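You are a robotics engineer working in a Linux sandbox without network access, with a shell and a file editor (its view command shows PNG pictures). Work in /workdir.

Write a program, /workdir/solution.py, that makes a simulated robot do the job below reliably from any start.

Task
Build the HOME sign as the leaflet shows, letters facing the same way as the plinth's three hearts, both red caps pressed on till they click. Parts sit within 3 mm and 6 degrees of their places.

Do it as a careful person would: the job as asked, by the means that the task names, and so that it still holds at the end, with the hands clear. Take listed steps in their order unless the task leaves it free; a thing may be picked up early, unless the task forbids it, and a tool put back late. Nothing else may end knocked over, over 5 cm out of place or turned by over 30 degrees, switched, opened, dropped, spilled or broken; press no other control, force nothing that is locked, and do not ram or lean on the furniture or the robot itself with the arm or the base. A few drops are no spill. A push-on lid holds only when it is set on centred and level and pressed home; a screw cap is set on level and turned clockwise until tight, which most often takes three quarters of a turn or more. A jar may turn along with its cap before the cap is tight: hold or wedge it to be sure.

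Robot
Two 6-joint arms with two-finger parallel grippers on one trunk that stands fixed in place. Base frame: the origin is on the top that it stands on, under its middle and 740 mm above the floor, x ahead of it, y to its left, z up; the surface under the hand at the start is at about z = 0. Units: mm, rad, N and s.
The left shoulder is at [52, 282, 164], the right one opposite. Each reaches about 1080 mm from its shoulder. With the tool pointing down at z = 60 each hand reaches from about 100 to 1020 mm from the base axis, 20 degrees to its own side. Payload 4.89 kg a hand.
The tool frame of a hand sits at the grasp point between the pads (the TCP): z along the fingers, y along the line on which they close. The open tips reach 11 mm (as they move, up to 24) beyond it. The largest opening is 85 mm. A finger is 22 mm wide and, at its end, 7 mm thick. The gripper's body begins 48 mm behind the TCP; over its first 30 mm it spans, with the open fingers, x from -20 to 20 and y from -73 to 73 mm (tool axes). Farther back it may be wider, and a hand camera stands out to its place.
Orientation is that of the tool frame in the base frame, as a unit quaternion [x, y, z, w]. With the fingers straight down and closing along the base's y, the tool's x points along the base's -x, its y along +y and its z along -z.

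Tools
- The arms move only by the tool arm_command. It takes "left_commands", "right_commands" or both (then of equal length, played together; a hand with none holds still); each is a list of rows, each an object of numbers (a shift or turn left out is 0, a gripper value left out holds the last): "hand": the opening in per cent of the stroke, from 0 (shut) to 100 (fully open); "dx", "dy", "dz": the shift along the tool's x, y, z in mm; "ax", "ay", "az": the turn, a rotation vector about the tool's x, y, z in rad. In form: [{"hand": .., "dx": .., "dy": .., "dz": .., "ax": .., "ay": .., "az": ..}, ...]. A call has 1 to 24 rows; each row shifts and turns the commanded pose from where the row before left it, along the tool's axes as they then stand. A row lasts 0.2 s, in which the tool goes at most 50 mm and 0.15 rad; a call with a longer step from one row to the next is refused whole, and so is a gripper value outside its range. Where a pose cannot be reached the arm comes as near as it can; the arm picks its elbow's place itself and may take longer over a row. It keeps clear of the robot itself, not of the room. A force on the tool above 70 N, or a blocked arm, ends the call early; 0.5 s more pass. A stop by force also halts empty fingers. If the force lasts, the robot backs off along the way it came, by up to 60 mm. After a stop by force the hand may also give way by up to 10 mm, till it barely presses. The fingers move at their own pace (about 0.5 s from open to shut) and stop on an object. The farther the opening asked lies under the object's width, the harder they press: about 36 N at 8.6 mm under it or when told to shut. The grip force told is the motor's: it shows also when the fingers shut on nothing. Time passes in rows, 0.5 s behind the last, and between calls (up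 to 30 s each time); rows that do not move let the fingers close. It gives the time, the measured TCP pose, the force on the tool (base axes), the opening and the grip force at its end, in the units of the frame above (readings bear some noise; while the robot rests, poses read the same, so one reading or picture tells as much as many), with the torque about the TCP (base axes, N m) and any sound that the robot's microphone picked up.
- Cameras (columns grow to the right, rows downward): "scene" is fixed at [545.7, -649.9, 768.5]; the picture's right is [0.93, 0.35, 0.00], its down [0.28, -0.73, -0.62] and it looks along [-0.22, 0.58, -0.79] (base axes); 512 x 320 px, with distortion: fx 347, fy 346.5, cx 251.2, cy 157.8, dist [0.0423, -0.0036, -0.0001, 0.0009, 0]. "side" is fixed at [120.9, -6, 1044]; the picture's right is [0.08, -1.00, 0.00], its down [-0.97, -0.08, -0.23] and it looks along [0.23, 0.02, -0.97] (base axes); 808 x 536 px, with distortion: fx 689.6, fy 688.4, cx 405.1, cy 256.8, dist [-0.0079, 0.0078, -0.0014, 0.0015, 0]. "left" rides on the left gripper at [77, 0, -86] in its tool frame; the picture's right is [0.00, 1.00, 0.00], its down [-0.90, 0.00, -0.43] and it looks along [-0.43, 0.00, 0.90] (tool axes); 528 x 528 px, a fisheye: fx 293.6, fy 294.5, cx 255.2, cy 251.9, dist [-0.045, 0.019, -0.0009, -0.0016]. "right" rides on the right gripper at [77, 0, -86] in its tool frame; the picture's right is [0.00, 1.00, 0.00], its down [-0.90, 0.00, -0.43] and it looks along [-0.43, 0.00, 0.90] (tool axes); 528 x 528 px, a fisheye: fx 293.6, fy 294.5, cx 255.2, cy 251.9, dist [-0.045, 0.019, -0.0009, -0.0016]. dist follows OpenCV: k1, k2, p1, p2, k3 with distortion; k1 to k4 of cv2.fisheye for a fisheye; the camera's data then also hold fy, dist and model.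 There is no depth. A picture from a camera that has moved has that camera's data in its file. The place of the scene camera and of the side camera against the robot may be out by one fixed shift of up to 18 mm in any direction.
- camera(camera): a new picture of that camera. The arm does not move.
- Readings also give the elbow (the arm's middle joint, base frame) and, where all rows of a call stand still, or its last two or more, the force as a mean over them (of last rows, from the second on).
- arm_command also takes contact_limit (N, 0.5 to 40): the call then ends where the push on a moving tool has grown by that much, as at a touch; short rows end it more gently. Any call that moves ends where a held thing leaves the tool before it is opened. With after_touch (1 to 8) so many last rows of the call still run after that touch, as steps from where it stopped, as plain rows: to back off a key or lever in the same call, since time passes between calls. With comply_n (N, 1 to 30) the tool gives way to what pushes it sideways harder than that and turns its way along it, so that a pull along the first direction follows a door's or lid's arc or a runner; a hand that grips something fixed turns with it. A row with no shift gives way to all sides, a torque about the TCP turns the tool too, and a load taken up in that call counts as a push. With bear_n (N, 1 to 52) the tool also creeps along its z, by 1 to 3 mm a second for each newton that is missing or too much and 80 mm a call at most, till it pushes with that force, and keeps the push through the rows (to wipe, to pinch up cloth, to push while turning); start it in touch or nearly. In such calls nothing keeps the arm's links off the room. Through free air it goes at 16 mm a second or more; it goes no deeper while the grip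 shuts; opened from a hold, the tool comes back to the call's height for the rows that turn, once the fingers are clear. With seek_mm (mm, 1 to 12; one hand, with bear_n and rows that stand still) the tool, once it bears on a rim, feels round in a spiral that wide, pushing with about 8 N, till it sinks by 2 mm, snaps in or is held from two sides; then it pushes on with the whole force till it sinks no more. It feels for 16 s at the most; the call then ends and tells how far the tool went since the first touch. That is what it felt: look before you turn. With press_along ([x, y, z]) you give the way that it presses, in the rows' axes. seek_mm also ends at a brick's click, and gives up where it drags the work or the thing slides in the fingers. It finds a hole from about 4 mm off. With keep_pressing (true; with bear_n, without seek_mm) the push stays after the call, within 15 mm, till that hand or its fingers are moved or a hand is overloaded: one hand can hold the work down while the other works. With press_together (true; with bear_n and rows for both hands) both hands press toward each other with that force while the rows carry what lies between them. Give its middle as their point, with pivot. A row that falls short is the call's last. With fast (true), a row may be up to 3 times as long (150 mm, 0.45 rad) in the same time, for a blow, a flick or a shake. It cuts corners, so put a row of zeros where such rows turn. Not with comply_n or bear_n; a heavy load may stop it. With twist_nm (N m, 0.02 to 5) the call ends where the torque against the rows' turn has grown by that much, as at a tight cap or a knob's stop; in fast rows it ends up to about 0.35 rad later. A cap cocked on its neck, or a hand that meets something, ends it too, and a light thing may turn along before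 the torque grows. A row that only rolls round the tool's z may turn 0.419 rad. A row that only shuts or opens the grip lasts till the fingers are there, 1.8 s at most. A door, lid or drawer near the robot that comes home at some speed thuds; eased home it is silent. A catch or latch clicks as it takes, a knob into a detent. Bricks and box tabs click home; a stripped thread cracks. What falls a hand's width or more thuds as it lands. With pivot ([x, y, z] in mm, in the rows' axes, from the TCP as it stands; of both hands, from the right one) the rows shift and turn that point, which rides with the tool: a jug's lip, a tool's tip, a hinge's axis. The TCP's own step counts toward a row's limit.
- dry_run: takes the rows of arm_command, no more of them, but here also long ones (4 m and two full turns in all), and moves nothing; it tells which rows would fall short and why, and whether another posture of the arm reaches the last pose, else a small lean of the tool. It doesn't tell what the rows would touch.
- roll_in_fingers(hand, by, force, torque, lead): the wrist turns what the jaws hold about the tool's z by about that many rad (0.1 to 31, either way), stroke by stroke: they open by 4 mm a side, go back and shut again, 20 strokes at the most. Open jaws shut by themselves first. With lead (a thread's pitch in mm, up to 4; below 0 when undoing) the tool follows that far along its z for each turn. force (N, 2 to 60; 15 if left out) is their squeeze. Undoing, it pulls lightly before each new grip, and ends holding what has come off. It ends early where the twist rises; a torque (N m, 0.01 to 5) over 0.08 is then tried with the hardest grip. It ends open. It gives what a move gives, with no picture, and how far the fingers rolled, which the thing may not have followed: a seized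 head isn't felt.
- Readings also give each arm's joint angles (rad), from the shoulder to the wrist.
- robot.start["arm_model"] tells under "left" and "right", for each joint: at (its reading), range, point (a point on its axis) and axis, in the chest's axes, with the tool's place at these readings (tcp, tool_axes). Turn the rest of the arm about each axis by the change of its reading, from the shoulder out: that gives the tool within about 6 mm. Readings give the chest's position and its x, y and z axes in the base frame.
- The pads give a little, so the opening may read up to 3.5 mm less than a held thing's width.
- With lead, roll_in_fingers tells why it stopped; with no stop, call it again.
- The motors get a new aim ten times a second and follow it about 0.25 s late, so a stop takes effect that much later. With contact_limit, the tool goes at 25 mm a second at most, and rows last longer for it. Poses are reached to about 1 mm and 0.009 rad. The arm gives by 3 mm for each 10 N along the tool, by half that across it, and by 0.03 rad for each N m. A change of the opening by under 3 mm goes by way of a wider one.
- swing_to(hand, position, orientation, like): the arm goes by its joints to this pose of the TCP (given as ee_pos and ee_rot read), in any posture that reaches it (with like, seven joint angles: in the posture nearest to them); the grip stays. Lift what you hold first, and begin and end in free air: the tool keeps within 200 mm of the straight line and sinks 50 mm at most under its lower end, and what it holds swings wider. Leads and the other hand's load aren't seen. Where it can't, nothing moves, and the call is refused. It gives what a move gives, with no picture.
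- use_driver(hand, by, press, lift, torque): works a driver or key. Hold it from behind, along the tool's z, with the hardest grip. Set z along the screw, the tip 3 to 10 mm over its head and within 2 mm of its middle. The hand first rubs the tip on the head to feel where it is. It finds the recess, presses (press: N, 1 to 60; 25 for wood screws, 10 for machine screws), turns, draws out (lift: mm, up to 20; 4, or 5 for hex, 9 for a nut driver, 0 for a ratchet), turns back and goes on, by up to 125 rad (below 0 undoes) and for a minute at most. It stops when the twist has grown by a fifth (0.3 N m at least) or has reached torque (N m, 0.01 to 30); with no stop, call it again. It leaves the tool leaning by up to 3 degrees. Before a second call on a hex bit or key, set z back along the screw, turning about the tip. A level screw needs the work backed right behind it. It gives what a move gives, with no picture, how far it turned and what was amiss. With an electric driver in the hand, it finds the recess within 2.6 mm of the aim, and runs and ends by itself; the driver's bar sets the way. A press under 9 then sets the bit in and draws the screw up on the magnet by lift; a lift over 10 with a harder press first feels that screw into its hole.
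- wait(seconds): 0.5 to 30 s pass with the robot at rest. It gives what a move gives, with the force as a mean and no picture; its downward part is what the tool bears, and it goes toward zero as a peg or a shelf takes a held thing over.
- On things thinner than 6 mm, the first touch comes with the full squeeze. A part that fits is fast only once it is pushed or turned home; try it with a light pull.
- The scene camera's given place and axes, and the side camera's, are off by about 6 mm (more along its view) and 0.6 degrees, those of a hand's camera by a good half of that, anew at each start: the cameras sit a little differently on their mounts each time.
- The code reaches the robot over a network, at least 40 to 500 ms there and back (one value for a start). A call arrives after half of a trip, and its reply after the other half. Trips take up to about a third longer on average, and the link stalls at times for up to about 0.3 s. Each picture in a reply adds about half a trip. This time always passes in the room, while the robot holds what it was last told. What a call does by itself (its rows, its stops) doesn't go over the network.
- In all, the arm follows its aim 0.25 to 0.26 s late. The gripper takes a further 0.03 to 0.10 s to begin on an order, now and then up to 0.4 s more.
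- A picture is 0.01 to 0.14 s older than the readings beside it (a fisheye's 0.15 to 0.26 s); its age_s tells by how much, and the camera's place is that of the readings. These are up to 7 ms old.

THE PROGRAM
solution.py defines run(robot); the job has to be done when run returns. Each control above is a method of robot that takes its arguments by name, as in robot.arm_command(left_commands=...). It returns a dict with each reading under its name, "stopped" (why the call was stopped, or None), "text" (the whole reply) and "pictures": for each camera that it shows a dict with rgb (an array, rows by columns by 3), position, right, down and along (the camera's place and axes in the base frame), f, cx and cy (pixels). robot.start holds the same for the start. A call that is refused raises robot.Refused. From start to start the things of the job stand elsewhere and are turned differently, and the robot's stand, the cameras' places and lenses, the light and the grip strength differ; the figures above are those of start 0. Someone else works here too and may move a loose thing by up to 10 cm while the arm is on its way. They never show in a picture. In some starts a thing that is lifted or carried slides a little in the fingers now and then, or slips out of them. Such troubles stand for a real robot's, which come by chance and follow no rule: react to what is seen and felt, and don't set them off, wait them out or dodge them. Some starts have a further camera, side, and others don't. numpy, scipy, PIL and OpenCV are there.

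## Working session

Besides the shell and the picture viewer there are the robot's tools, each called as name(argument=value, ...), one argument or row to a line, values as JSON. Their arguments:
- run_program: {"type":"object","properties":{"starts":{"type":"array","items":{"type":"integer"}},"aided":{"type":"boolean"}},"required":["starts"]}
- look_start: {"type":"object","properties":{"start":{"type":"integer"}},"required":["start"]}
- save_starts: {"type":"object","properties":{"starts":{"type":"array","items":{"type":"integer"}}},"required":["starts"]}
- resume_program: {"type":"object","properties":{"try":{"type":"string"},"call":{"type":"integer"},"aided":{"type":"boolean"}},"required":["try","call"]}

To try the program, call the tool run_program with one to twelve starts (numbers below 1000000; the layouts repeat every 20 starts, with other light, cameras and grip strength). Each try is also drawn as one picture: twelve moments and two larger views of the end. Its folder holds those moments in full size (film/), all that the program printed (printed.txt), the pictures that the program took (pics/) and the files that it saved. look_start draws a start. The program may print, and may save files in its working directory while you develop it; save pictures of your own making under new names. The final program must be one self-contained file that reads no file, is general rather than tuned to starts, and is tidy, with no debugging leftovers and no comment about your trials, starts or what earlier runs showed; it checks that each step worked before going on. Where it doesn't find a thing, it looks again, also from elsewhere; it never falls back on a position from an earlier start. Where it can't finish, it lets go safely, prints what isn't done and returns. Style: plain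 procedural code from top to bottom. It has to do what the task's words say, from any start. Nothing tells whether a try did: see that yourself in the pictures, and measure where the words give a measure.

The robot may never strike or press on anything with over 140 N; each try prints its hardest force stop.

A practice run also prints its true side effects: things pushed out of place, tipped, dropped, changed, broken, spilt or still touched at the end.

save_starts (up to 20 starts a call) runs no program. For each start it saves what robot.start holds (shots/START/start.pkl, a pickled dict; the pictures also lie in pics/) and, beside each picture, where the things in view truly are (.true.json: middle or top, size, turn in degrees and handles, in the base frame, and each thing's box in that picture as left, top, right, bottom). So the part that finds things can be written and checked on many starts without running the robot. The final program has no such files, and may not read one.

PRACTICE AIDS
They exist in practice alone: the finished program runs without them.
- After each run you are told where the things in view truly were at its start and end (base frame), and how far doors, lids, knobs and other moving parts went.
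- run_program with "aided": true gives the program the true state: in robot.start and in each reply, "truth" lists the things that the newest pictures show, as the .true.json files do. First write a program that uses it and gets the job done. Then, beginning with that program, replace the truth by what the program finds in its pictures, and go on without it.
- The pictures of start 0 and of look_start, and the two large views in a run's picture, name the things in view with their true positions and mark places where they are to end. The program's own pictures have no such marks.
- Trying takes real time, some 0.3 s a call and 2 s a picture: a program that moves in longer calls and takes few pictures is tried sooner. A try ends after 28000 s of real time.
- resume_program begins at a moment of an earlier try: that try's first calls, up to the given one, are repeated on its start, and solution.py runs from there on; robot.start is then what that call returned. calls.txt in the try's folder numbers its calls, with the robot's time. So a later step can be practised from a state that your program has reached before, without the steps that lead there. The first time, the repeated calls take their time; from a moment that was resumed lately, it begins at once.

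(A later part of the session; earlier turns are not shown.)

```bash
cd /workdir; cat w/src/p4_find.py
```

```text
# ---------------------------------------------------------------- finding and measuring

# How far a thing may be from a guess, in x, y, z and in turns about them.
ON_TABLE = (20, 20, 0.05, 0.0002, 0.0002, 0.5)
UPRIGHT = (20, 20, 2, 0.01, 0.01, 0.5)
ANYHOW = (20, 20, 10, 0.3, 0.3, 0.5)
ROUGHLY = (20, 20, 6, 0.012, 0.012, 0.5)   # as seen by a camera that is not calibrated yet
IN_PLACE = (0.5, 0.5, 0.05, 0.0002, 0.0002, 0.005)
LEAST_COLOUR = {"plinth": 0.3, "tray": 0.4, "block": 0.15, "rail": 0.5, "cap": 0.5}


def edge_matches(job, view, name, T, reach):
    """Pairs the visible outline of a thing at T with the picture's edges that lie within reach pixels of it."""
    camera = camera_pose(job, view)
    points, ways, contour = outline(kind_of(name), apply(inverse(T), camera[:3, 3]))
    pixels = project(view.lens, camera, apply(T, points))
    tangent = unit(project(view.lens, camera, apply(T, points + 0.5 * ways)) - pixels)
    normal = tangent[:, ::-1] * (1, -1)
    offsets = np.arange(-reach - 1, reach + 1.01, 0.25)
    across = pixels[:, None] + offsets[:, None] * normal[:, None]
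    image = view.greenness if name in TRAYS else view.rgb   # a rim has many edges side by side, but only one of colour
    profile = sum(sample(image, across + s * tangent[:, None], cv2.INTER_CUBIC) for s in (-0.8, 0.8)) / 2
    slope = np.linalg.norm(profile[:, 4:] - profile[:, :-4], axis=2)
    before, here, after, offsets = slope[:, :-4], slope[:, 2:-2], slope[:, 4:], offsets[4:-4]
    peaks = (here >= slope[:, 1:-3]) & (here > slope[:, 3:-1]) & (here > 3)
    best = np.arange(len(points)), np.argmax(peaks * np.sqrt(here) * np.exp(-(offsets / reach) ** 2), axis=1)
    curve = np.minimum(before[best] - 2 * here[best] + after[best], -1e-6)
    offset = offsets[best[1]] + np.clip(0.25 * (before[best] - after[best]) / curve, -0.3, 0.3)
    seen = visible(job, view, apply(T, points), name)
    strength = seen * peaks[best] * ramp(here[best], 2, 8)
    inward = np.sign(((project(view.lens, camera, T[:3, 3]) - pixels) * normal).sum(1))[:, None] * normal
    colour = sample(view.colours[COLOUR[name]], pixels[:, None] + [[2.5], [-2.5]] * inward[:, None])
    return SimpleNamespace(points=points, pixels=pixels, normal=normal, offset=offset, strength=strength, seen=seen,
                           colour=(colour[:, 0] - colour[:, 1])[seen & contour])


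def nudged(T, by, axes):
    """A pose shifted and turned about its own origin, along the given axes."""
    return pose(T[:3, 3] + axes @ by[:3], pose(turn=axes @ by[3:])[:3, :3] @ T[:3, :3])


def fit(job, name, guess, views, spread, reaches=(5, 4, 3, 2, 2), axes=np.eye(3), calibrate=False):
    """The pose near the guess at which a thing's outline lies best on the pictures' edges.

    With calibrate, the place of the camera on its hand is corrected as well.
    """
    T, hand = guess, views[0].hand
    steps = np.diag([0.01] * 3 + [1e-4] * 3)
    for reach in reaches:
        slopes, offsets, strengths = [], [], []
        for view in views:
            match, camera = edge_matches(job, view, name, T, reach), camera_pose(job, view)
            trials = [(nudged(T, step, axes), camera) for step in steps]
            trials += [(T, camera @ pose(step[:3], step[3:])) for step in steps if calibrate]
            moves = [project(view.lens, C, apply(P, match.points)) - match.pixels for P, C in trials]
            slopes.append((np.array(moves) * match.normal).sum(2).T / np.resize(steps.diagonal(), len(trials)))
            offsets.append(match.offset)
            strengths.append(match.strength)
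        slopes, offsets, strengths = np.vstack(slopes), np.concatenate(offsets), np.concatenate(strengths)
        off = [*(T[:3, 3] - guess[:3, 3]) @ axes, *rotation_vector(T[:3, :3] @ guess[:3, :3].T) @ axes]
        allowed = np.array(spread, float)
        if calibrate:
            off += [*job.mount[hand][:3, 3], *rotation_vector(job.mount[hand][:3, :3])]
            allowed = np.append(allowed, [4] * 3 + [0.01] * 3)
        change = np.zeros(len(off))
        for _ in range(4):
            weights = 2 * strengths / (1 + ((offsets - slopes @ change) / (0.12 * reach ** 1.5)) ** 2) / reach
            prior = 1 / (allowed ** 2 + (off + change) ** 2 / 9)
            change = np.linalg.solve((slopes.T * weights) @ slopes + np.diag(prior), (slopes.T * weights) @ offsets - prior * off)
        T = nudged(T, change[:6], axes)
        if calibrate:
            job.mount[hand] = job.mount[hand] @ pose(change[6:9], change[9:])
    return T


def evidence(job, name, T, view):
    """How much of a thing at T the picture would show, and how well its edges and colour are borne out, 0 to 1."""
    match = edge_matches(job, view, name, T, 2)
    edges = (match.strength * ramp(np.abs(match.offset), 1.4, 0.5)).sum() / max(match.seen.sum(), 10)
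    return SimpleNamespace(shown=match.seen.mean(), edges=edges, colour=match.colour.sum() / max(len(match.colour), 5))


def merit(job, name, T, views):
    found = [evidence(job, name, T, view) for view in views]
    return np.average([e.edges + 0.5 * e.colour for e in found], weights=[e.shown + 0.01 for e in found])


def levelled(T):
    ahead = max(T[:3, 0], T[:3, 1] * 0.5, key=lambda axis: np.hypot(axis[0], axis[1]))
    return pose(T[:3, 3], np.arctan2(ahead[1], ahead[0]) * Z)


def fit_any_tilt(job, name, guess, views):
    """Like fit, for a thing that may lean on something or have fallen over."""
    kind = kind_of(name)
    tilts = {"block": [0.35 * X, 0.35 * Y, -0.35 * X, -0.35 * Y],
             "rail": [a * X + b * Y for a in (-0.4, 0, 0.4, np.pi / 2) for b in (-0.12, 0, 0.12)],
             "cap": [*(np.pi / 2 * circle(np.arange(8) * np.pi / 4)), np.pi * X]}.get(kind, [])
    flat = fit(job, name, levelled(guess), views, UPRIGHT, (7, 5, 3, 2, 2))
    starts = [guess, flat] + [flat @ pose(turn=tilt) for tilt in tilts]
    options = [fit(job, name, start, views, ANYHOW, (7, 5, 4, 3, 2, 2)) for start in starts]
    best = max(options, key=lambda T: merit(job, name, T, views))
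    if merit(job, name, flat, views) > merit(job, name, best, views) - 0.03:
        best = flat
    if kind == "cap":   # it is round: keep its x axis level
        best = best @ pose(turn=-np.arctan2(best[2, 0], best[2, 1]) * Z)
    return best


def marking(name, points):
    """Where letter, hearts and holes make a thing's faces lighter (+1) or darker (-1)."""
    half, (pen, lines) = HALF[kind_of(name)], STROKES[name]
    flat, drawn = points[:, [0, 2]], np.zeros(len(points))
    for line in lines:
        for a, b in zip(np.array(line), np.array(line)[1:]):
            nearest = a + np.clip((flat - a) @ (b - a) / ((b - a) @ (b - a)), 0, 1)[:, None] * (b - a)
            drawn = np.maximum(drawn, ramp(np.linalg.norm(flat - nearest, axis=1), pen / 2 + 1.5, pen / 2 - 1.5))
    drawn *= (points[:, 1] < 0.5 - half[1]) * (-1 if COLOUR[name] == "white" else 1)
    return drawn - (name in BLOCKS) * (np.abs(points[:, 2]) > half[2] - 0.5) * ramp(np.hypot(points[:, 0], points[:, 1]), 6, 3.5)


def read_faces(job, name, T, views):
    """The pose turned so that the letter, or the hearts, stand upright on its -y face; and how clear that is."""
    half = HALF[kind_of(name)]
    turns = Rotation.create_group("O" if name in BLOCKS else "C2").as_matrix()
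    costs = np.array([4.0 * (T[2, :3] @ turn[:, 2] < 0.7) for turn in turns])
    for view, axis, sign in itertools.product(views, range(3) if name in BLOCKS else [1], (-1, 1)):
        camera = camera_pose(job, view)
        steps = [[sign * half[i]] if i == axis else np.arange(4 - min(half[i], 44), min(half[i], 44) - 3, 2) for i in range(3)]
        points = np.array(list(itertools.product(*steps)))
        facing = sign * unit(camera[:3, 3] - apply(T, points.mean(0))) @ T[:3, axis]
        points = points[visible(job, view, apply(T, points), name)]
        if facing < 0.25 or len(points) < 150:
            continue
        shade = np.log(sample(view.rgb, project(view.lens, camera, apply(T, points))[None])[0].min(1) + 15)
        shade = np.clip(shade - shade.mean(), -0.4, 0.4)
        costs += [4 * (facing - 0.15) * len(points) * np.var(shade - 0.5 * marking(name, points @ turn)) for turn in turns]
    best = turns[np.argmin(costs)]
    alike = [best] + [best @ np.diag([-1, 1, -1])] * (name == "H block")
    others = [cost for cost, turn in zip(costs, turns) if not any(np.allclose(turn, same) for same in alike)]
    return T @ pose(turn=best), min(others) - costs.min()


def colour_scores(job, view, name, image, spots):
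    """For rows of x, y, z and yaw: how well the thing's top is filled with its colour, and its surroundings aren't."""
    half, camera = HALF[kind_of(name)], camera_pose(job, view)
    normals = np.repeat([X, Y, -X, -Y], 5, axis=0)
    border = (normals + np.cross(Z, normals) * np.tile(np.linspace(-0.8, 0.8, 5), 4)[:, None]) * half
    if kind_of(name) == "cap":
        border, half = unit(border) * half, half * (1, 1, 0.2)
    cos, sin = np.cos(spots[:, 3:]), np.sin(spots[:, 3:])

    def placed(points):
        x, y, z = np.moveaxis(points, -1, 0)
        return spots[:, None, :3] + np.stack([cos * x - sin * y, sin * x + cos * y, z + 0 * cos], axis=-1)

    facing = ((camera[:3, 3] - placed(border)) * (placed(normals) - spots[:, None, :3])).sum(2) > 0
    inner = placed(np.vstack([border - 3 * normals, 0.5 * border[1::2]]) + half[2] * Z)
    outer = placed(border + 4 * normals + np.where(facing, -half[2], half[2])[..., None] * Z)
    inner, outer = (sample(image, project(view.lens, camera, points)).mean(1) for points in (inner, outer))
    return (inner[:, 0] / (inner[:, 1] + 0.05) - outer[:, 0] / (outer[:, 1] + 0.05)) * np.minimum(inner[:, 1], outer[:, 1]) ** 0.3


def colour_search(job, view, name, height):
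    """The likeliest upright pose of a thing with its middle at this height, from its colour alone, or None."""
    kind, camera, colour = kind_of(name), camera_pose(job, view), view.colours[COLOUR[name]]
    rows, columns = np.mgrid[2:colour.shape[0]:4, 2:colour.shape[1]:4]
    pixels = np.column_stack([columns.ravel(), rows.ravel()])
    points = onto_plane(view.lens, camera, pixels, height)
    free = np.linalg.norm(points - camera[:3, 3], axis=1) < 1.9 * (camera[2, 3] - height)
    for other in TRAYS if kind == "tray" else ():
        if other in job.things:
            free &= ~behind(camera[:3, 3], points, [(job.things[other], HALF[kind])], 15)
    seeds = free & (colour[rows, columns].ravel() > 0.5)
    if seeds.sum() < 5 or visible(job, view, points[seeds], name, 3).sum() < 5:
        return None
    free &= visible(job, view, points, name, 3)
    known = cv2.resize(free.reshape(rows.shape).astype(np.float32), colour.shape[::-1]) * view.lit
    image = np.dstack([colour * known, known])
    step = max(3, HALF[kind][1] / 6)
    cells = np.unique(np.round(onto_plane(view.lens, camera, pixels[seeds & free], height + HALF[kind][2] / 2)[:, :2] / step), axis=0)
    yaws = {"cap": [0], "block": np.arange(6) * np.pi / 12}.get(kind, np.arange(24) * np.pi / 24)
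    random = np.random.default_rng(0)
    spots = random.permutation([(*(cell * step), height, yaw) for cell in random.permutation(cells)[:1000] for yaw in yaws])[:6000]
    for scale in (1.5, 1, 0.5, 0.25):
        best = spots[np.argsort(-colour_scores(job, view, name, image, spots))[:20]]
        spots = np.vstack([best, np.repeat(best, 25, axis=0) + scale * random.normal(size=(25 * len(best), 4)) * (step, step, 0, 0.07)])
    scores = colour_scores(job, view, name, image, spots)
    x, y, z, yaw = spots[np.argmax(scores)]
    return pose((x, y, z), yaw * Z) if scores.max() > 0.35 else None


def contrast(job, views, points, across):
    """How clearly the pictures show an edge through each point, 0 to 1, with the given step leading across it."""
    total, count = np.zeros(points.shape[:2]), np.zeros(points.shape[:2])
    for view in views:
        camera = camera_pose(job, view)
        first, second = (sample(view.rgb, project(view.lens, camera, points + s * across)) for s in (-1, 1))
        seen = sample(view.lit, project(view.lens, camera, points), cv2.INTER_NEAREST) > 0
        seen &= np.minimum(first.max(2), second.max(2)) > 70
        total += seen * ramp(np.linalg.norm(first - second, axis=2), 4, 25)
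        count += seen
    return total / (count + 0.3)


def find_leaflet(job, views):
    """The pose of the leaflet's foot, from its lower edge and its two sides, or None."""
    xs, ys = np.arange(300, 800, 2.0), np.arange(-700, 700, 10.0)
    feet = []
    for yaw in np.radians(np.arange(-8, 8.1, 1)):
        grid = apply(pose(turn=yaw * Z), xs[:, None, None] * X + ys[:, None] * Y)
        lines = cv2.blur(contrast(job, views, grid, 2 * X), (int(LEAFLET_WIDTH / 10), 1), borderType=cv2.BORDER_CONSTANT)
        feet += [(line.max(), x, yaw, line) for x, line in zip(xs, lines)]
    fine, half = np.arange(-700, 700, 2.0), int(LEAFLET_WIDTH / 4)
    best, found = 0.5, None
    for _, x, yaw, line in sorted(feet, key=lambda foot: -foot[0])[:40]:
        foot = pose(turn=yaw * Z) @ pose(x * X)
        grid = apply(foot @ pose(turn=-LEAFLET_SLOPE * Y), fine[:, None, None] * Y + np.arange(5, 200, 10)[:, None] * X)
        sides = contrast(job, views, grid, 2 * Y).mean(1)
        scores = (np.interp(fine, ys, line)[half:-half] + sides[:-2 * half] + sides[2 * half:]) / 3
        if scores.max() > best:
            best, found = scores.max(), foot @ pose(fine[half + np.argmax(scores)] * Y)
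    return found


def work_area(job):
    """The lowest and highest x and y to which the arms may go: near the robot and the kit, where no wall can be."""
    low, high = extent(ROBOT_BODY[:1] + [(T, HALF["tray"]) for name, T in job.things.items() if name in TRAYS])
    return np.array([-350, min(low[1] - 220, -560)]), np.array([900, max(high[1] + 220, 560)])


def plausible(job, view, name, T):
    """Whether a thing that seems to be at T is in the work area, rests on something and is not a patch of another."""
    low, high = work_area(job)
    own, known = solids(name, T)[:1], places(job)
    others = [b for other, P in known.items() if other != name for b in solids(other, P)]
    underside, eye = extent(own)[0][2], camera_pose(job, view)[:3, 3]
    double = {"cap": "heart block", "rail": "plinth"}.get(kind_of(name))
    if double in known and behind(eye, [T[:3, 3] + 45 * unit(T[:3, 3] - eye)], solids(double, known[double])[:1], 2)[0]:
        return False
    in_area = name in TRAYS or np.all(T[:2, 3] > low + 60) and np.all(T[:2, 3] < high - 60)
    return in_area and underside > -12 and (underside < 20 or gaps(own, others).min() < 5)


def confirmed(job, view, name, T):
    found = evidence(job, name, T, view)
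    return found.shown > 0.5 and found.edges > (0.5 if name in TRAYS else 0.62) and found.colour > LEAST_COLOUR[kind_of(name)]


def search(job, view, name):
    """The pose of a thing anywhere in the picture, on the table or on top of the sign, or None."""
    spread = UPRIGHT if name in PARTS else ON_TABLE if name in TRAYS or view.hand in job.calibrated else ROUGHLY
    for rise in (0, 32, 76) if name in PARTS and name not in job.things else (0,):
        guess = colour_search(job, view, name, REST_HEIGHT[kind_of(name)] + rise)
        if guess is not None:
            T = fit(job, name, guess, [view], spread, (5, 4, 3, 2, 2) if name in PARTS else (8, 6, 4, 3, 2, 2))
            if name in PARTS and evidence(job, name, T, view).edges < 0.7:
                T = fit_any_tilt(job, name, T, [view])
            if confirmed(job, view, name, T) and plausible(job, view, name, T):
                return T
    return None


def still_there(job, view, name):
    """Whether the picture bears out a known thing's place, corrected if need be; forgets a thing that is clearly gone."""
    old = job.things[name]
    before = evidence(job, name, old, view)
    if before.shown > 0.3 and before.edges > 0.65 and name not in TRAYS:
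        return True
    T = fit(job, name, old, [view], UPRIGHT if name in PARTS else ON_TABLE, (9, 6, 4, 3, 2, 2))
    if confirmed(job, view, name, T):
        job.things[name] = T
        return True
    if before.shown > 0.8 and before.edges < 0.4 and before.colour < 0.1:
        del job.things[name]
        job.studied.discard(name)
        return False
    return name in TRAYS or before.colour > 0.3


def take_stock(job, view):
    """Brings the known places up to date. A camera that is not calibrated yet only looks for the large things."""
    exact = view.hand in job.calibrated
    for name in (*TRAYS, "plinth", *PARTS * exact):
        if name == job.held or name in job.seated:
            continue
        if name in job.things and (still_there(job, view, name) if exact else name in TRAYS):
            continue
        T = search(job, view, name)
        if T is not None and (name not in job.things or apart(T, job.things[name])[0] < 150):
            job.things[name] = T
            job.studied.discard(name)
```

```bash
cd /workdir; cat w/src/p5_plan.py
```

```text
# ---------------------------------------------------------------- finding ways

CARRY_HEIGHT = 122.0   # clears the finished sign


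def obstacles(job, but=None):
    """Boxes of the table, of what lies beyond the work area, and of all known things but the held and the named one."""
    low, high = work_area(job)
    boxes = [box(pose(), (-2000, -2000, -100), (2000, 2000, 0)), box(pose(), (-2000, -2000, 0), (2000, low[1], 2000)),
             box(pose(), (-2000, high[1], 0), (2000, 2000, 2000))]
    return boxes + [b for name, T in places(job).items() if name not in (job.held, but) for b in solids(name, T)]


def load_solids(job, hand, T):
    return solids(job.held, T @ job.grip) if job.held and hand == job.hand else []


def room(job, hand, T, width, around, load=()):
    """The least room that fingers, hand, load and arm leave round them with the tool at T; very low if out of reach."""
    q = joints(job.arm, hand, T, 0.03)
    if q is None:
        return -1000.0
    boxes = hand_solids(T, width) + list(load)
    fingers = gaps(boxes, around + ROBOT_BODY).min(1)
    fingers[7:10] -= 3
    return min(fingers.min(), gaps(arm_solids(job.arm, hand, q), around).min() - 3)


def routes(job, hand, A, B, width):
    """Chains of poses from A to B, up, across and down, that keep clear of all known things."""
    around = obstacles(job)

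    def clear(poses, margin):
        return all(room(job, hand, T, width, around, load_solids(job, hand, T)) > margin for T in poses)

    def raised(T, height):
        underside = extent(finger_solids(T, width) + load_solids(job, hand, T))[0][2]
        return shifted(T, max(0, height - underside) * Z)

    if not clear([B, shifted(B, 20 * Z)], 1):
        return
    for margin, height, straight in itertools.product((7, 2), CARRY_HEIGHT + np.array([0, 50, 120, 200]), (True, False)):
        over_a, over_b = raised(A, height), raised(B, height)
        across = [over_a] + sweep(job.arm, hand, over_a, over_b, straight)
        if clear([between(over_b, B, s) for s in (0, 0.3, 0.6)], 1) and clear(eased(across, 45)[3:-1], margin):
            yield across + [B]


def way_to(job, hand, target, onward=()):
    """A safe way for the hand to a pose, from which the arm can also go on to the onward poses; or None."""
    use_hand(job, hand)
    start = tool_pose(job, hand)
    for poses in itertools.islice(routes(job, hand, start, target, opening(job, hand)), 4):
        if robot_reaches(job, hand, eased([start, *poses, *onward], 45)):
            return poses
    return None


def try_going(job, hand, target, onward=()):
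    poses = way_to(job, hand, target, onward)
    if poses:
        follow(job, hand, poses)
    return bool(poses)


def go(job, hand, target):
    """Takes the hand to a pose, if need be by way of the free space on its own side."""
    if not (try_going(job, hand, target) or try_going(job, hand, ready_pose(hand)) and try_going(job, hand, target)):
        raise Trouble(f"the {hand} hand has no free way to {target[:3, 3].round()}")


def ready_pose(hand):
    return pointing_down((345, 150 * SIDE[hand], 300))


def park(job, hand):
    target = parking_pose(job.arm, hand)
    if apart(tool_pose(job, hand), target)[0] > 20:
        go(job, hand, ready_pose(hand))
        follow(job, hand, [target])


def use_hand(job, hand):
    """Makes this the working hand; the other one gets out of its way."""
    if hand != job.hand:
        if job.hand:
            park(job, job.hand)
        job.hand = hand
        follow(job, hand, [ready_pose(hand)])


def awkwardness(job, hand, point):
    """Grows as a point lies nearer to the arm's base, or farther from it, than is easy."""
    radius = np.linalg.norm((point * (1, SIDE[hand], 1) - job.arm.base)[:2])
    return max(0, 330 - radius) / 200 + max(0, radius - 600) / 400


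def reach_cost(job, hand, point):
    """Favours the hand that is at work already, and places in the middle of its range."""
    return 0.15 * (hand != job.hand) + awkwardness(job, hand, point)


def viewpoints(job, name, hands, earlier):
    """Hands and poses from which a thing shows well, best first: from other sides than in the earlier views."""
    T, kind = places(job)[name], kind_of(name)
    distance, slant = {"plinth": (250, 0.62), "rail": (215, 0.4), "block": (185, 0.68), "cap": (160, 0.6)}[kind]
    seen_from = [(unit((v.given[:3, 3] - T[:3, 3]) * (1, 1, 0)), v.given[:3, 0]) for v in earlier]
    options = []
    for hand, azimuth, twist, lean, far in itertools.product(hands, np.arange(16) * np.pi / 8, (0, -1, 1), (0, 0.25, -0.3), (1, 1.3, 1.8)):
        side = np.array([-np.cos(azimuth), -np.sin(azimuth), 0])
        tool = pointing_down((0, 0, 0), azimuth + twist, lean)
        tool[:3, 3] = T[:3, 3] + far * distance * (np.sin(slant) * side + np.cos(slant) * Z) - apply(tool, CAMERA_MOUNT[:3, 3])
        novelty = min([np.linalg.norm(side - s) + np.linalg.norm(tool[:3, 1] - y) for s, y in seen_from], default=0)
        turn = np.linalg.norm(tool[:3, 1] - tool_pose(job, hand)[:3, 1])
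        options.append((0.5 * abs(twist) + abs(lean) + far - 0.5 * min(novelty, 3.3) + 0.1 * turn + 2 * reach_cost(job, hand, T[:3, 3]), hand, tool))
    options.sort(key=lambda option: option[0])
    around, fallback = obstacles(job), []
    for _, hand, tool in options:
        width = opening(job, hand)
        if room(job, hand, tool, width, around, load_solids(job, hand, tool)) > 15:
            view = SimpleNamespace(**{**vars(job.views[hand]), "given": tool @ CAMERA_MOUNT,
                                      "fingers": finger_solids(tool, width) + load_solids(job, hand, tool)})
            shown = visible(job, view, apply(T, outline(kind, apply(inverse(T), view.given[:3, 3]))[0]), name, 3).mean()
            if shown > 0.85 - 0.04 * len(job.seated) * (name == "plinth"):
                yield hand, tool
            else:
                fallback.append((shown, hand, tool))
    yield from (option[1:] for option in sorted(fallback, key=lambda option: -option[0]))


# ---------------------------------------------------------------- choosing a grip

DEPTHS = {"block": (7, 1, -5, -11), "rail": (4.2, 2.5, 0.5), "cap": (8.3, 6, 3.5, 1)}   # of the fingertips, past the middle
GAPS = ((8, 4), (5, 3), (4, 1.5), (3, 0))   # between a finger and the thing, and to spare beside the finger
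ASLANT = {"block": 0.42, "rail": 1.2, "cap": 0.5}   # tangent of a tilt from which the thing settles flat
MOST_LEAN = 1.0
AXES = np.array([X, -X, Y, -Y, Z, -Z])


def turns_to_make(name, T):
    """Which of a thing's own directions should point up when it is put down, the best first.

    One that has fallen over is put down aslant, so that it settles on a better face; failing that, as it lies.
    """
    resting = AXES[np.argmax(AXES @ T[2, :3])]
    if resting[2] > 0 or resting[2] < 0 and name == "rail":
        return [resting]
    better = AXES[:4] if resting[2] < 0 else AXES[4:] if name == "rail" else [Z]
    return [unit(axis + ASLANT[kind_of(name)] * resting) for axis in better] + [resting]


def grip_options(job, name, T, up, most):
    """Grips on a thing at T, best first, with which the hand leans by at most so much once the thing's up points up."""
    kind = kind_of(name)
    lines = {"block": AXES, "rail": AXES[2:], "cap": [*circle(np.arange(24) * np.pi / 12), Z, -Z]}[kind]
    leans = np.radians([0, *(s * a for a in (8, 16, 24, 32, 40, 48) for s in (-1, 1))][:9 if kind == "rail" else None])
    slides = {"block": (0,), "rail": (0, -15, 15, -30, 30, -48, 48), "cap": (0, -4, 4)}[kind]
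    options = []
    for hand, line, lean in itertools.product(HANDS, lines, leans):
        across = T[:3, :3] @ line
        down = unit(across * across[2] - Z)
        square = pose(T[:3, 3], np.column_stack([np.cross(across, down), across, down]))
        fingers = np.cos(lean) * down + np.sin(lean) * square[:3, 0]
        final_lean = np.arccos(np.clip(-fingers @ T[:3, :3] @ up, -1, 1))
        if abs(across[2]) > 0.6 or final_lean > most:
            continue
        width = 2 * HALF[kind][0] if kind == "cap" else 2 * np.abs(line) @ HALF[kind]
        cost = reach_cost(job, hand, T[:3, 3] - 200 * fingers) + 1.5 * max(abs(lean), final_lean) + abs(across[2])
        cost += 0.04 * np.linalg.norm(across - tool_pose(job, hand)[:3, 1])
        rolls = [0] + [roll * np.sign(across[2]) for roll in (0.12, 0.24) if roll < abs(across[2]) + 0.03]
        for (rank, depth), (tight, gap), roll, slide in itertools.product(enumerate(DEPTHS[kind]), enumerate(GAPS), rolls, slides):
            options.append((cost + 0.25 * rank + 0.2 * tight + abs(roll) + abs(slide / slides[-1] * 0.8 if slide else 0),
                            hand, square, width, lean, depth, gap, roll, slide))
    options.sort(key=lambda option: option[0])
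    for _, hand, square, width, lean, depth, (gap, spare), roll, slide in options:
        offset = pose(turn=lean * Y) @ pose((0, 0, depth - finger_reach(width)))
        centred = square @ pose(slide * X)
        yield SimpleNamespace(hand=hand, tool=centred @ pose(turn=roll * X) @ offset, grip=inverse(centred @ offset) @ T,
                              width=width, gap=gap, spare=spare, up=up)


def leaves_room(job, plan, around):
    """Whether the hand can come down round the thing, with what the plan wants to spare, and shut."""
    around, wide = [(T, half + (plan.spare, plan.spare, 0)) for T, half in around], plan.width + 2 * plan.gap
    return all(room(job, plan.hand, T, width, around) > 1
               for T, width in ((plan.tool, wide), (plan.tool, plan.width), (plan.tool @ pose(-45 * Z), wide)))


def can_set_down(job, hand, goal, grip, width, around):
    """Whether the hand has room to bring a thing, held so, down to the goal and to let go."""
    tool = goal @ inverse(grip)
    return -tool[2, 2] > np.cos(MOST_LEAN + 0.1) and all(room(job, hand, T, w, around) > 0.8 for T, w in (
        (tool, width), (tool, width + 8), (tool @ pose(-30 * Z), width + 8), (shifted(tool, 75 * Z), width)))


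def free_seats(job, name):
    taken = [T[:3, 3] for T in job.seated.values()]
    return [T for T in seats(name) if not any(np.allclose(T[:3, 3], spot, atol=8) for spot in taken)]


def usable_seats(job, hand, name, grip, width, tool):
    """The seats on the plinth for which the hand has room with this grip, those with the least turning first."""
    around, plinth = obstacles(job, name), job.things["plinth"]
    for seat in sorted(free_seats(job, name), key=lambda seat: apart(plinth @ seat @ inverse(grip), tool)[1]):
        if can_set_down(job, hand, plinth @ seat, grip, width, around):
            yield plinth @ seat


def first_reachable(job, hand, goals, grip):
    """The first of some goals for a thing, held so, to which the arm has a way; or None."""
    for goal in itertools.islice(goals, 4):
        tool = goal @ inverse(grip)
        if way_to(job, hand, shifted(tool, 95 * Z), [tool]):
            return goal
    return None


def free_spots(job, name, T, up):
    """Poses with room all round, the nearest first, in which a thing that is now at T could stand with up pointing up."""
    kind, around = kind_of(name), obstacles(job, name) + ROBOT_BODY
    turned = Rotation.align_vectors([Z], [T[:3, :3] @ up])[0].as_matrix() @ T[:3, :3]
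    cells = [np.array([x, y, floor]) for x in range(200, 600, 40) for y in range(-560, 561, 40) for floor in (0, TRAY_FLOOR)]
    cells.sort(key=lambda cell: np.linalg.norm(cell - T[:3, 3] * (1, 1, 0)))
    taken = [T]
    for cell, yaw in itertools.product(cells, np.arange(4) * np.pi / 4):
        spot = pose(cell + np.abs(up) @ HALF[kind] * Z, pose(turn=yaw * Z)[:3, :3] @ turned)
        if all(np.linalg.norm((spot - other)[:2, 3]) > 30 for other in taken):
            low, high = extent(solids(name, inverse(levelled(spot)) @ spot))
            if gaps([box(levelled(spot), low + (-28, -28, 1), high + (28, 28, 0))], around).min() > 0:
                taken.append(spot)
                for turn in np.arange(0, 2 * np.pi, np.pi if kind == "rail" else np.pi / 2):
                    yield pose(spot[:3, 3], pose(turn=turn * Z)[:3, :3] @ spot[:3, :3])


def good_spots(job, name, T, up):
    """For each hand, some free spots within its easy reach, from which the thing can also be taken on."""
    around, spots = obstacles(job, name), {hand: [] for hand in HANDS}
    for spot in free_spots(job, name, T, up):
        hands = [hand for hand in HANDS if len(spots[hand]) < 32 and awkwardness(job, hand, spot[:3, 3]) < 0.3]
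        onward = itertools.islice(grip_options(job, name, spot, turns_to_make(name, spot)[0], MOST_LEAN), 250)
        if hands and (np.abs(up).max() < 1 or up[2] > 0 or any(leaves_room(job, plan, around) for plan in onward)):
            for hand in hands:
                spots[hand].append(spot)
    return spots


def usable_spots(job, hand, name, grip, width, spots):
    """The spots at which the hand has room to put the thing down."""
    around = obstacles(job, name)
    return (spot for spot in spots[hand] if can_set_down(job, hand, spot, grip, width, around))
```

```bash
cd /workdir; cat w/src/p6_skills.py
```

```text
# ---------------------------------------------------------------- looking about

LOOKOUTS = [(345, 150, 300, 0), (370, 400, 280, 0), (300, 0, 230, 1.57), (300, 0, 230, -1.57), (400, 560, 230, 0),
            (300, 200, 230, 3.0), (420, 380, 200, 1.57), (420, 380, 200, -1.57), (180, 130, 200, 0), (560, 420, 230, 0)]


def picture(job, hand):
    job.reading = job.robot.wait(seconds=0.5)
    job.views[hand] = make_view(job, hand, job.robot.camera(camera=hand)["pictures"][hand])
    return job.views[hand]


def look(job, hand):
    view = picture(job, hand)
    take_stock(job, view)
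    return view


def look_at(job, name, hands, earlier):
    """A new view of a thing."""
    if name not in places(job):
        raise Trouble(f"the {name} is not where it was")
    for hand, target in itertools.islice(viewpoints(job, name, hands, earlier), 12):
        if try_going(job, hand, target):
            return look(job, hand)
    raise Trouble(f"no hand gets a view of the {name}")


def missing(job):
    return [name for name in ("plinth", *TRAYS, *PARTS) if name not in places(job) and name not in job.seated]


def first_look(job):
    """Finds the leaflet, which stands in the hands' way, from both sides."""
    views = []
    for x in (0, -50, 40):
        for hand in HANDS:
            follow(job, hand, [shifted(ready_pose(hand), x * X)])
            views.append(picture(job, hand))
        leaflet = find_leaflet(job, views)
        if leaflet is not None:
            follow(job, "left", [parking_pose(job.arm, "left")])
            job.things["leaflet"] = leaflet
            for view in views:
                take_stock(job, view)
            return
    raise Trouble("the leaflet is not to be seen")


def survey(job, wanted):
    """Looks over the table, from more and more places, until the wanted things are found."""
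    for stops in (LOOKOUTS[:2], LOOKOUTS[2:]):
        for hand in [job.hand] + [other for other in HANDS if other != job.hand and not job.held]:
            for x, y, z, yaw in stops:
                if not set(wanted) & set(missing(job)):
                    return
                if try_going(job, hand, pointing_down((x, y * SIDE[hand], z), yaw)):
                    look(job, hand)
    lost = set(wanted) & set(missing(job))
    if lost:
        raise Trouble(f"not to be seen: {', '.join(sorted(lost))}")


def calibrate(job, hand):
    """Corrects the camera's place on the hand, from where the plinth seems to be in views all round it."""
    tried, views, sightings = [], [], []
    while len(views) < 4 and len(tried) < 8:
        tried.append(look_at(job, "plinth", [hand], tried))
        if confirmed(job, tried[-1], "plinth", job.things["plinth"]):
            views.append(tried[-1])
            sightings.append(job.things["plinth"][:3, 3])
    if len(views) >= 3:
        height = REST_HEIGHT["plinth"]
        slopes = np.vstack([np.hstack([view.given[:3, :3], -np.eye(3, 2)]) for view in views] + [0.1 * np.eye(3, 5)])
        solved = np.linalg.lstsq(slopes, np.append(height * Z - sightings, np.zeros(3)), rcond=None)[0]
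        job.mount[hand] = pose(solved[:3])
        guess = pose((*solved[3:], height), levelled(job.things["plinth"])[:3, :3])
        T = fit(job, "plinth", guess, views, ON_TABLE, (7, 5, 4, 3, 2, 2), calibrate=True)
        if min(evidence(job, "plinth", T, view).edges for view in views) > 0.65:
            job.things["plinth"] = T
            job.calibrated.add(hand)
            return views
    job.mount[hand] = np.eye(4)
    job.things.pop("plinth")
    raise Trouble(f"the {hand} camera's views of the plinth do not agree")


def study(job, name, views=()):
    """Looks at a thing from several sides, until its pose and the way it faces are certain."""
    views = list(views)
    for _ in range(6):
        if len(views) >= 2 and name in job.things:
            if name == "plinth":
                T = fit(job, name, job.things[name], views, ON_TABLE)
            else:
                T = fit_any_tilt(job, name, job.things[name], views)
            if min(evidence(job, name, T, view).edges for view in views) < 0.55:
                views = views[-1:]
            else:
                T, clearness = read_faces(job, name, T, views) if name in STROKES else (T, np.inf)
                job.things[name] = T
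                if clearness > 8:
                    job.studied.add(name)
                if clearness > 8 or len(views) >= 4:
                    return views
        views.append(look_at(job, name, [job.hand] if job.held else sorted(job.calibrated), views))
    job.things.pop(name, None)
    raise Trouble(f"the views of the {name} do not agree")


# ---------------------------------------------------------------- handling

GRIP_PLAY = 1.5   # how much deeper than planned a thing may sit in the fingers


def settle(job, hand, target, tolerance=0.35):
    """Takes out what the arm misses of a nearby pose; its joints move in small steps, so the last of it by halves."""
    for attempt in range(8):
        here = tool_pose(job, hand)
        distance, angle = np.linalg.norm((target[:3, 3] - here[:3, 3]) * (1, 1, 0.5)), apart(here, target)[1]
        if distance < tolerance + 0.06 * attempt and angle < 0.006 + 0.002 * tolerance + 0.0005 * attempt:
            return
        goal = target if distance > 1.5 else between(here, target, 0.55)
        if command(job, hand, rows_through(eased([here, goal], 12)) + [{"dx": 0.0}]):
            raise Trouble(f"the {hand} hand was stopped: {job.reading['stopped']}")
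    if apart(tool_pose(job, hand), target)[0] > tolerance + 2.5:
        raise Trouble(f"the {hand} hand does not get to {target[:3, 3].round()}")


def feel_toward(job, hand, by, limit):
    """Shifts the hand slowly until it touches something; tells why it was stopped, or None."""
    start, count = tool_pose(job, hand), int(np.linalg.norm(by) / 4) + 1
    return command(job, hand, rows_through([shifted(start, by * k / count) for k in range(count + 1)]), contact_limit=limit)


def shift(job, hand, by, step=15.0):
    start = tool_pose(job, hand)
    follow(job, hand, [shifted(start, by)], step)


def pick(job, name, plan, chances):
    """From above a thing, takes hold of it as planned, and lifts it."""
    hand, planned = plan.hand, job.things[name]
    view = look(job, hand)
    if name not in job.things or apart(job.things[name], planned)[0] > 3 or evidence(job, name, planned, view).edges < 0.5:
        raise Trouble(f"the {name} has moved")
    if min(room(job, hand, plan.tool, width, obstacles(job, name)) for width in (plan.width, plan.width + 2 * plan.gap)) < 0:
        raise Trouble(f"something is in the way beside the {name}")
    above = plan.tool @ pose((0, 0, -HALF[kind_of(name)][2] - 14))
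    settle(job, hand, above, 0.7)
    stopped = feel_toward(job, hand, plan.tool[:3, 3] - tool_pose(job, hand)[:3, 3], 6)
    if stopped and apart(tool_pose(job, hand), plan.tool)[0] > 2.5:
        raise Trouble(f"the fingers met something on their way to the {name}")
    if not stopped:
        settle(job, hand, plan.tool, 0.4)
    set_opening(job, hand, 0)
    job.studied.discard(name)
    if not plan.width - 4 < opening(job, hand) < plan.width + 3:
        raise Trouble(f"the fingers did not get the {name}")
    grip = plan.grip.copy()
    grip[[0, 2], 3] += (inverse(tool_pose(job, hand)) @ plan.tool)[[0, 2], 3]
    job.held, job.grip, job.width, job.up, job.chances = name, grip, plan.width, plan.up, chances
    del job.things[name]
    shift(job, hand, (CARRY_HEIGHT - extent(solids(name, planned))[0][2]) * Z, 25)
    check_hold(job)


def check_hold(job):
    if opening(job, job.hand) < job.width - 5:
        raise Trouble(f"the {job.held} has slipped out of the fingers")


def measure_grip(job, view):
    """Finds how the held thing sits in the fingers: it may slide, and turn about their closing line."""
    tool, name = tool_pose(job, job.hand), job.held
    spread = (0.7, 0.3, 0.7, 0.005, 0.02, 0.005) if name in CAPS else (2, 0.3, 2, 0.005, 0.04, 0.005)
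    slid = [nudged(tool @ job.grip, np.array([0, 0, dz, 0, turn, 0]), tool[:3, :3])
            for dz, turn in itertools.product((0, 4, 8), (0,) if name in CAPS else (0, -0.12, 0.12))]
    options = [fit(job, name, guess, [view], spread, (6, 4, 3, 2, 2), tool[:3, :3]) for guess in slid]
    merits = [merit(job, name, T, [view]) + 0.04 * (i == 0) for i, T in enumerate(options)]
    T = options[int(np.argmax(merits))]
    if evidence(job, name, T, view).edges < 0.45:
        raise Trouble(f"the {name} sits oddly in the fingers")
    job.grip = inverse(tool) @ T


def let_go(job):
    """Opens the fingers a little, draws them back along their own length, and opens them fully in free air."""
    hand, name = job.hand, job.held
    set_opening(job, hand, job.width + 9)
    job.held = None
    back = tool_pose(job, hand) @ pose(-(HALF[kind_of(name)][2] + 22) * Z)
    follow(job, hand, [back, shifted(back, max(0, 110 - back[2, 3]) * Z)], 15)
    set_opening(job, hand, 85)


def put_down(job):
    """Sets the held thing down on a free spot."""
    hand, name = job.hand, job.held
    spots = good_spots(job, name, places(job)[name], job.up)
    spot = first_reachable(job, hand, usable_spots(job, hand, name, job.grip, job.width, spots), job.grip)
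    if spot is None:
        raise Trouble(f"there is no free spot for the {name}")
    go(job, hand, shifted(spot, 60 * Z) @ inverse(job.grip))
    check_hold(job)
    look(job, hand)
    if gaps(solids(name, shifted(spot, 2 * Z)), obstacles(job)).min() < 0:
        raise Trouble(f"the spot for the {name} is not free")
    settle(job, hand, shifted(spot, 35 * Z) @ inverse(job.grip), 1.5)
    feel_toward(job, hand, -42 * Z, 4)
    check_hold(job)
    let_go(job)
    shift(job, hand, 80 * Z)
    look(job, hand)


def track_plinth(job, view):
    """Corrects the plinth's pose from a close picture."""
    T = fit(job, "plinth", job.things["plinth"], [view], IN_PLACE, (4, 3, 2, 2))
    if evidence(job, "plinth", T, view).edges < 0.55:
        job.studied.discard("plinth")
        take_stock(job, view)
        raise Trouble("the plinth has moved")
    job.things["plinth"] = T
    return T


def line_up(job, seat):
    """Brings the held part just over its dowels, by eye; returns the seat's pose."""
    hand, name = job.hand, job.held
    half = HALF[kind_of(name)][2]
    goal = job.things["plinth"] @ seat
    go(job, hand, shifted(goal, (CARRY_HEIGHT + half - goal[2, 3]) * Z) @ inverse(job.grip))
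    rise = dowel_tip(seat[0, 3] if name in BLOCKS else 78) + half - seat[2, 3] + 4
    for _ in range(5):
        check_hold(job)
        view = picture(job, hand)
        measure_grip(job, view)
        goal = track_plinth(job, view) @ seat
        if not can_set_down(job, hand, goal, shifted(job.grip, GRIP_PLAY * Z), job.width, obstacles(job)):
            raise Trouble(f"the {name} has slid too far in the fingers")
        target = shifted(goal, rise * Z) @ inverse(job.grip)
        distance, angle = apart(tool_pose(job, hand), target)
        settle(job, hand, target)
        if distance < 1.4 and angle < 0.02:
            return goal
    raise Trouble(f"the {name} does not come to rest over its dowel")


def height_over(job, goal):
    return places(job)[job.held][2, 3] - goal[2, 3]


def press(job, newtons, **options):
    """Pushes straight down."""
    down = -tool_pose(job, job.hand)[2, :3]
    command(job, job.hand, [{"dx": 0.0}] * 8, bear_n=newtons, press_along=down.tolist(), **options)


def insert(job, goal):
    """Lowers the held part onto its dowels until it is seated, a cap until it clicks, and lets go."""
    hand, name = job.hand, job.held
    seat = inverse(job.things["plinth"]) @ goal
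    goal = line_up(job, seat)
    job.clicked = False
    feel_toward(job, hand, -(height_over(job, goal) + 3) * Z, 8)
    if height_over(job, goal) > 3 and job.chances < 2:   # feeling round may drag the plinth, so it comes late
        press(job, 8, seek_mm=3.5)
    check_hold(job)
    if height_over(job, goal) > 3 and not job.clicked:
        raise Trouble(f"the {name} did not go down on its dowel")
    for newtons in (11, 15) if name in CAPS else ():
        if not job.clicked:
            press(job, newtons)
    job.seated[name] = seat
    if job.clicked:
        job.loose.discard(name)
    let_go(job)
    if name not in CAPS or name in job.loose:
        check_seat(job, name)


def sits(name, T, goal):
    """Whether a part at T is in its place."""
    distance, angle = apart(T, goal)
    return distance < 2.2 and (angle < 0.06 or name in CAPS and T[2, 2] > 0.9)


def check_seat(job, name):
    """Looks whether a part sits in its place; if not, it counts as lying about again."""
    view, seat = picture(job, job.hand), job.seated.pop(name)
    job.things[name] = job.things["plinth"] @ seat
    goal = track_plinth(job, view) @ seat
    job.things[name] = fit(job, name, goal, [view], (1, 1, 1, 0.01, 0.01, 0.1))
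    if evidence(job, name, job.things[name], view).edges < 0.5 or not sits(name, job.things[name], goal):
        job.studied.discard("plinth")
        raise Trouble(f"the {name} does not sit in its place")
    del job.things[name]
    job.seated[name] = seat


def press_cap(job, name):
    """Presses a cap that sits loosely on its dowel home with the shut fingertips."""
    top = apply(job.things["plinth"] @ job.seated[name], (HALF["cap"][2] + finger_reach(0)) * Z)
    for hand, yaw in itertools.product(sorted(HANDS, key=lambda hand: reach_cost(job, hand, top)), np.arange(8) * np.pi / 4):
        touching = pointing_down(top, yaw)
        if try_going(job, hand, shifted(touching, 30 * Z), [touching]):
            check_seat(job, name)
            set_opening(job, hand, 0)
            settle(job, hand, shifted(touching, 8 * Z), 0.6)
            job.clicked = False
            feel_toward(job, hand, -14 * Z, 6)
            for newtons in (15, 25, 35):
                if not job.clicked:
                    press(job, newtons)
            job.loose.discard(name)
            shift(job, hand, 40 * Z)
            set_opening(job, hand, 85)
            if not job.clicked:
                print(f"the {name} is pressed down hard, but no click was heard")
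            return
    raise Trouble(f"no hand has a way to the {name}")
```

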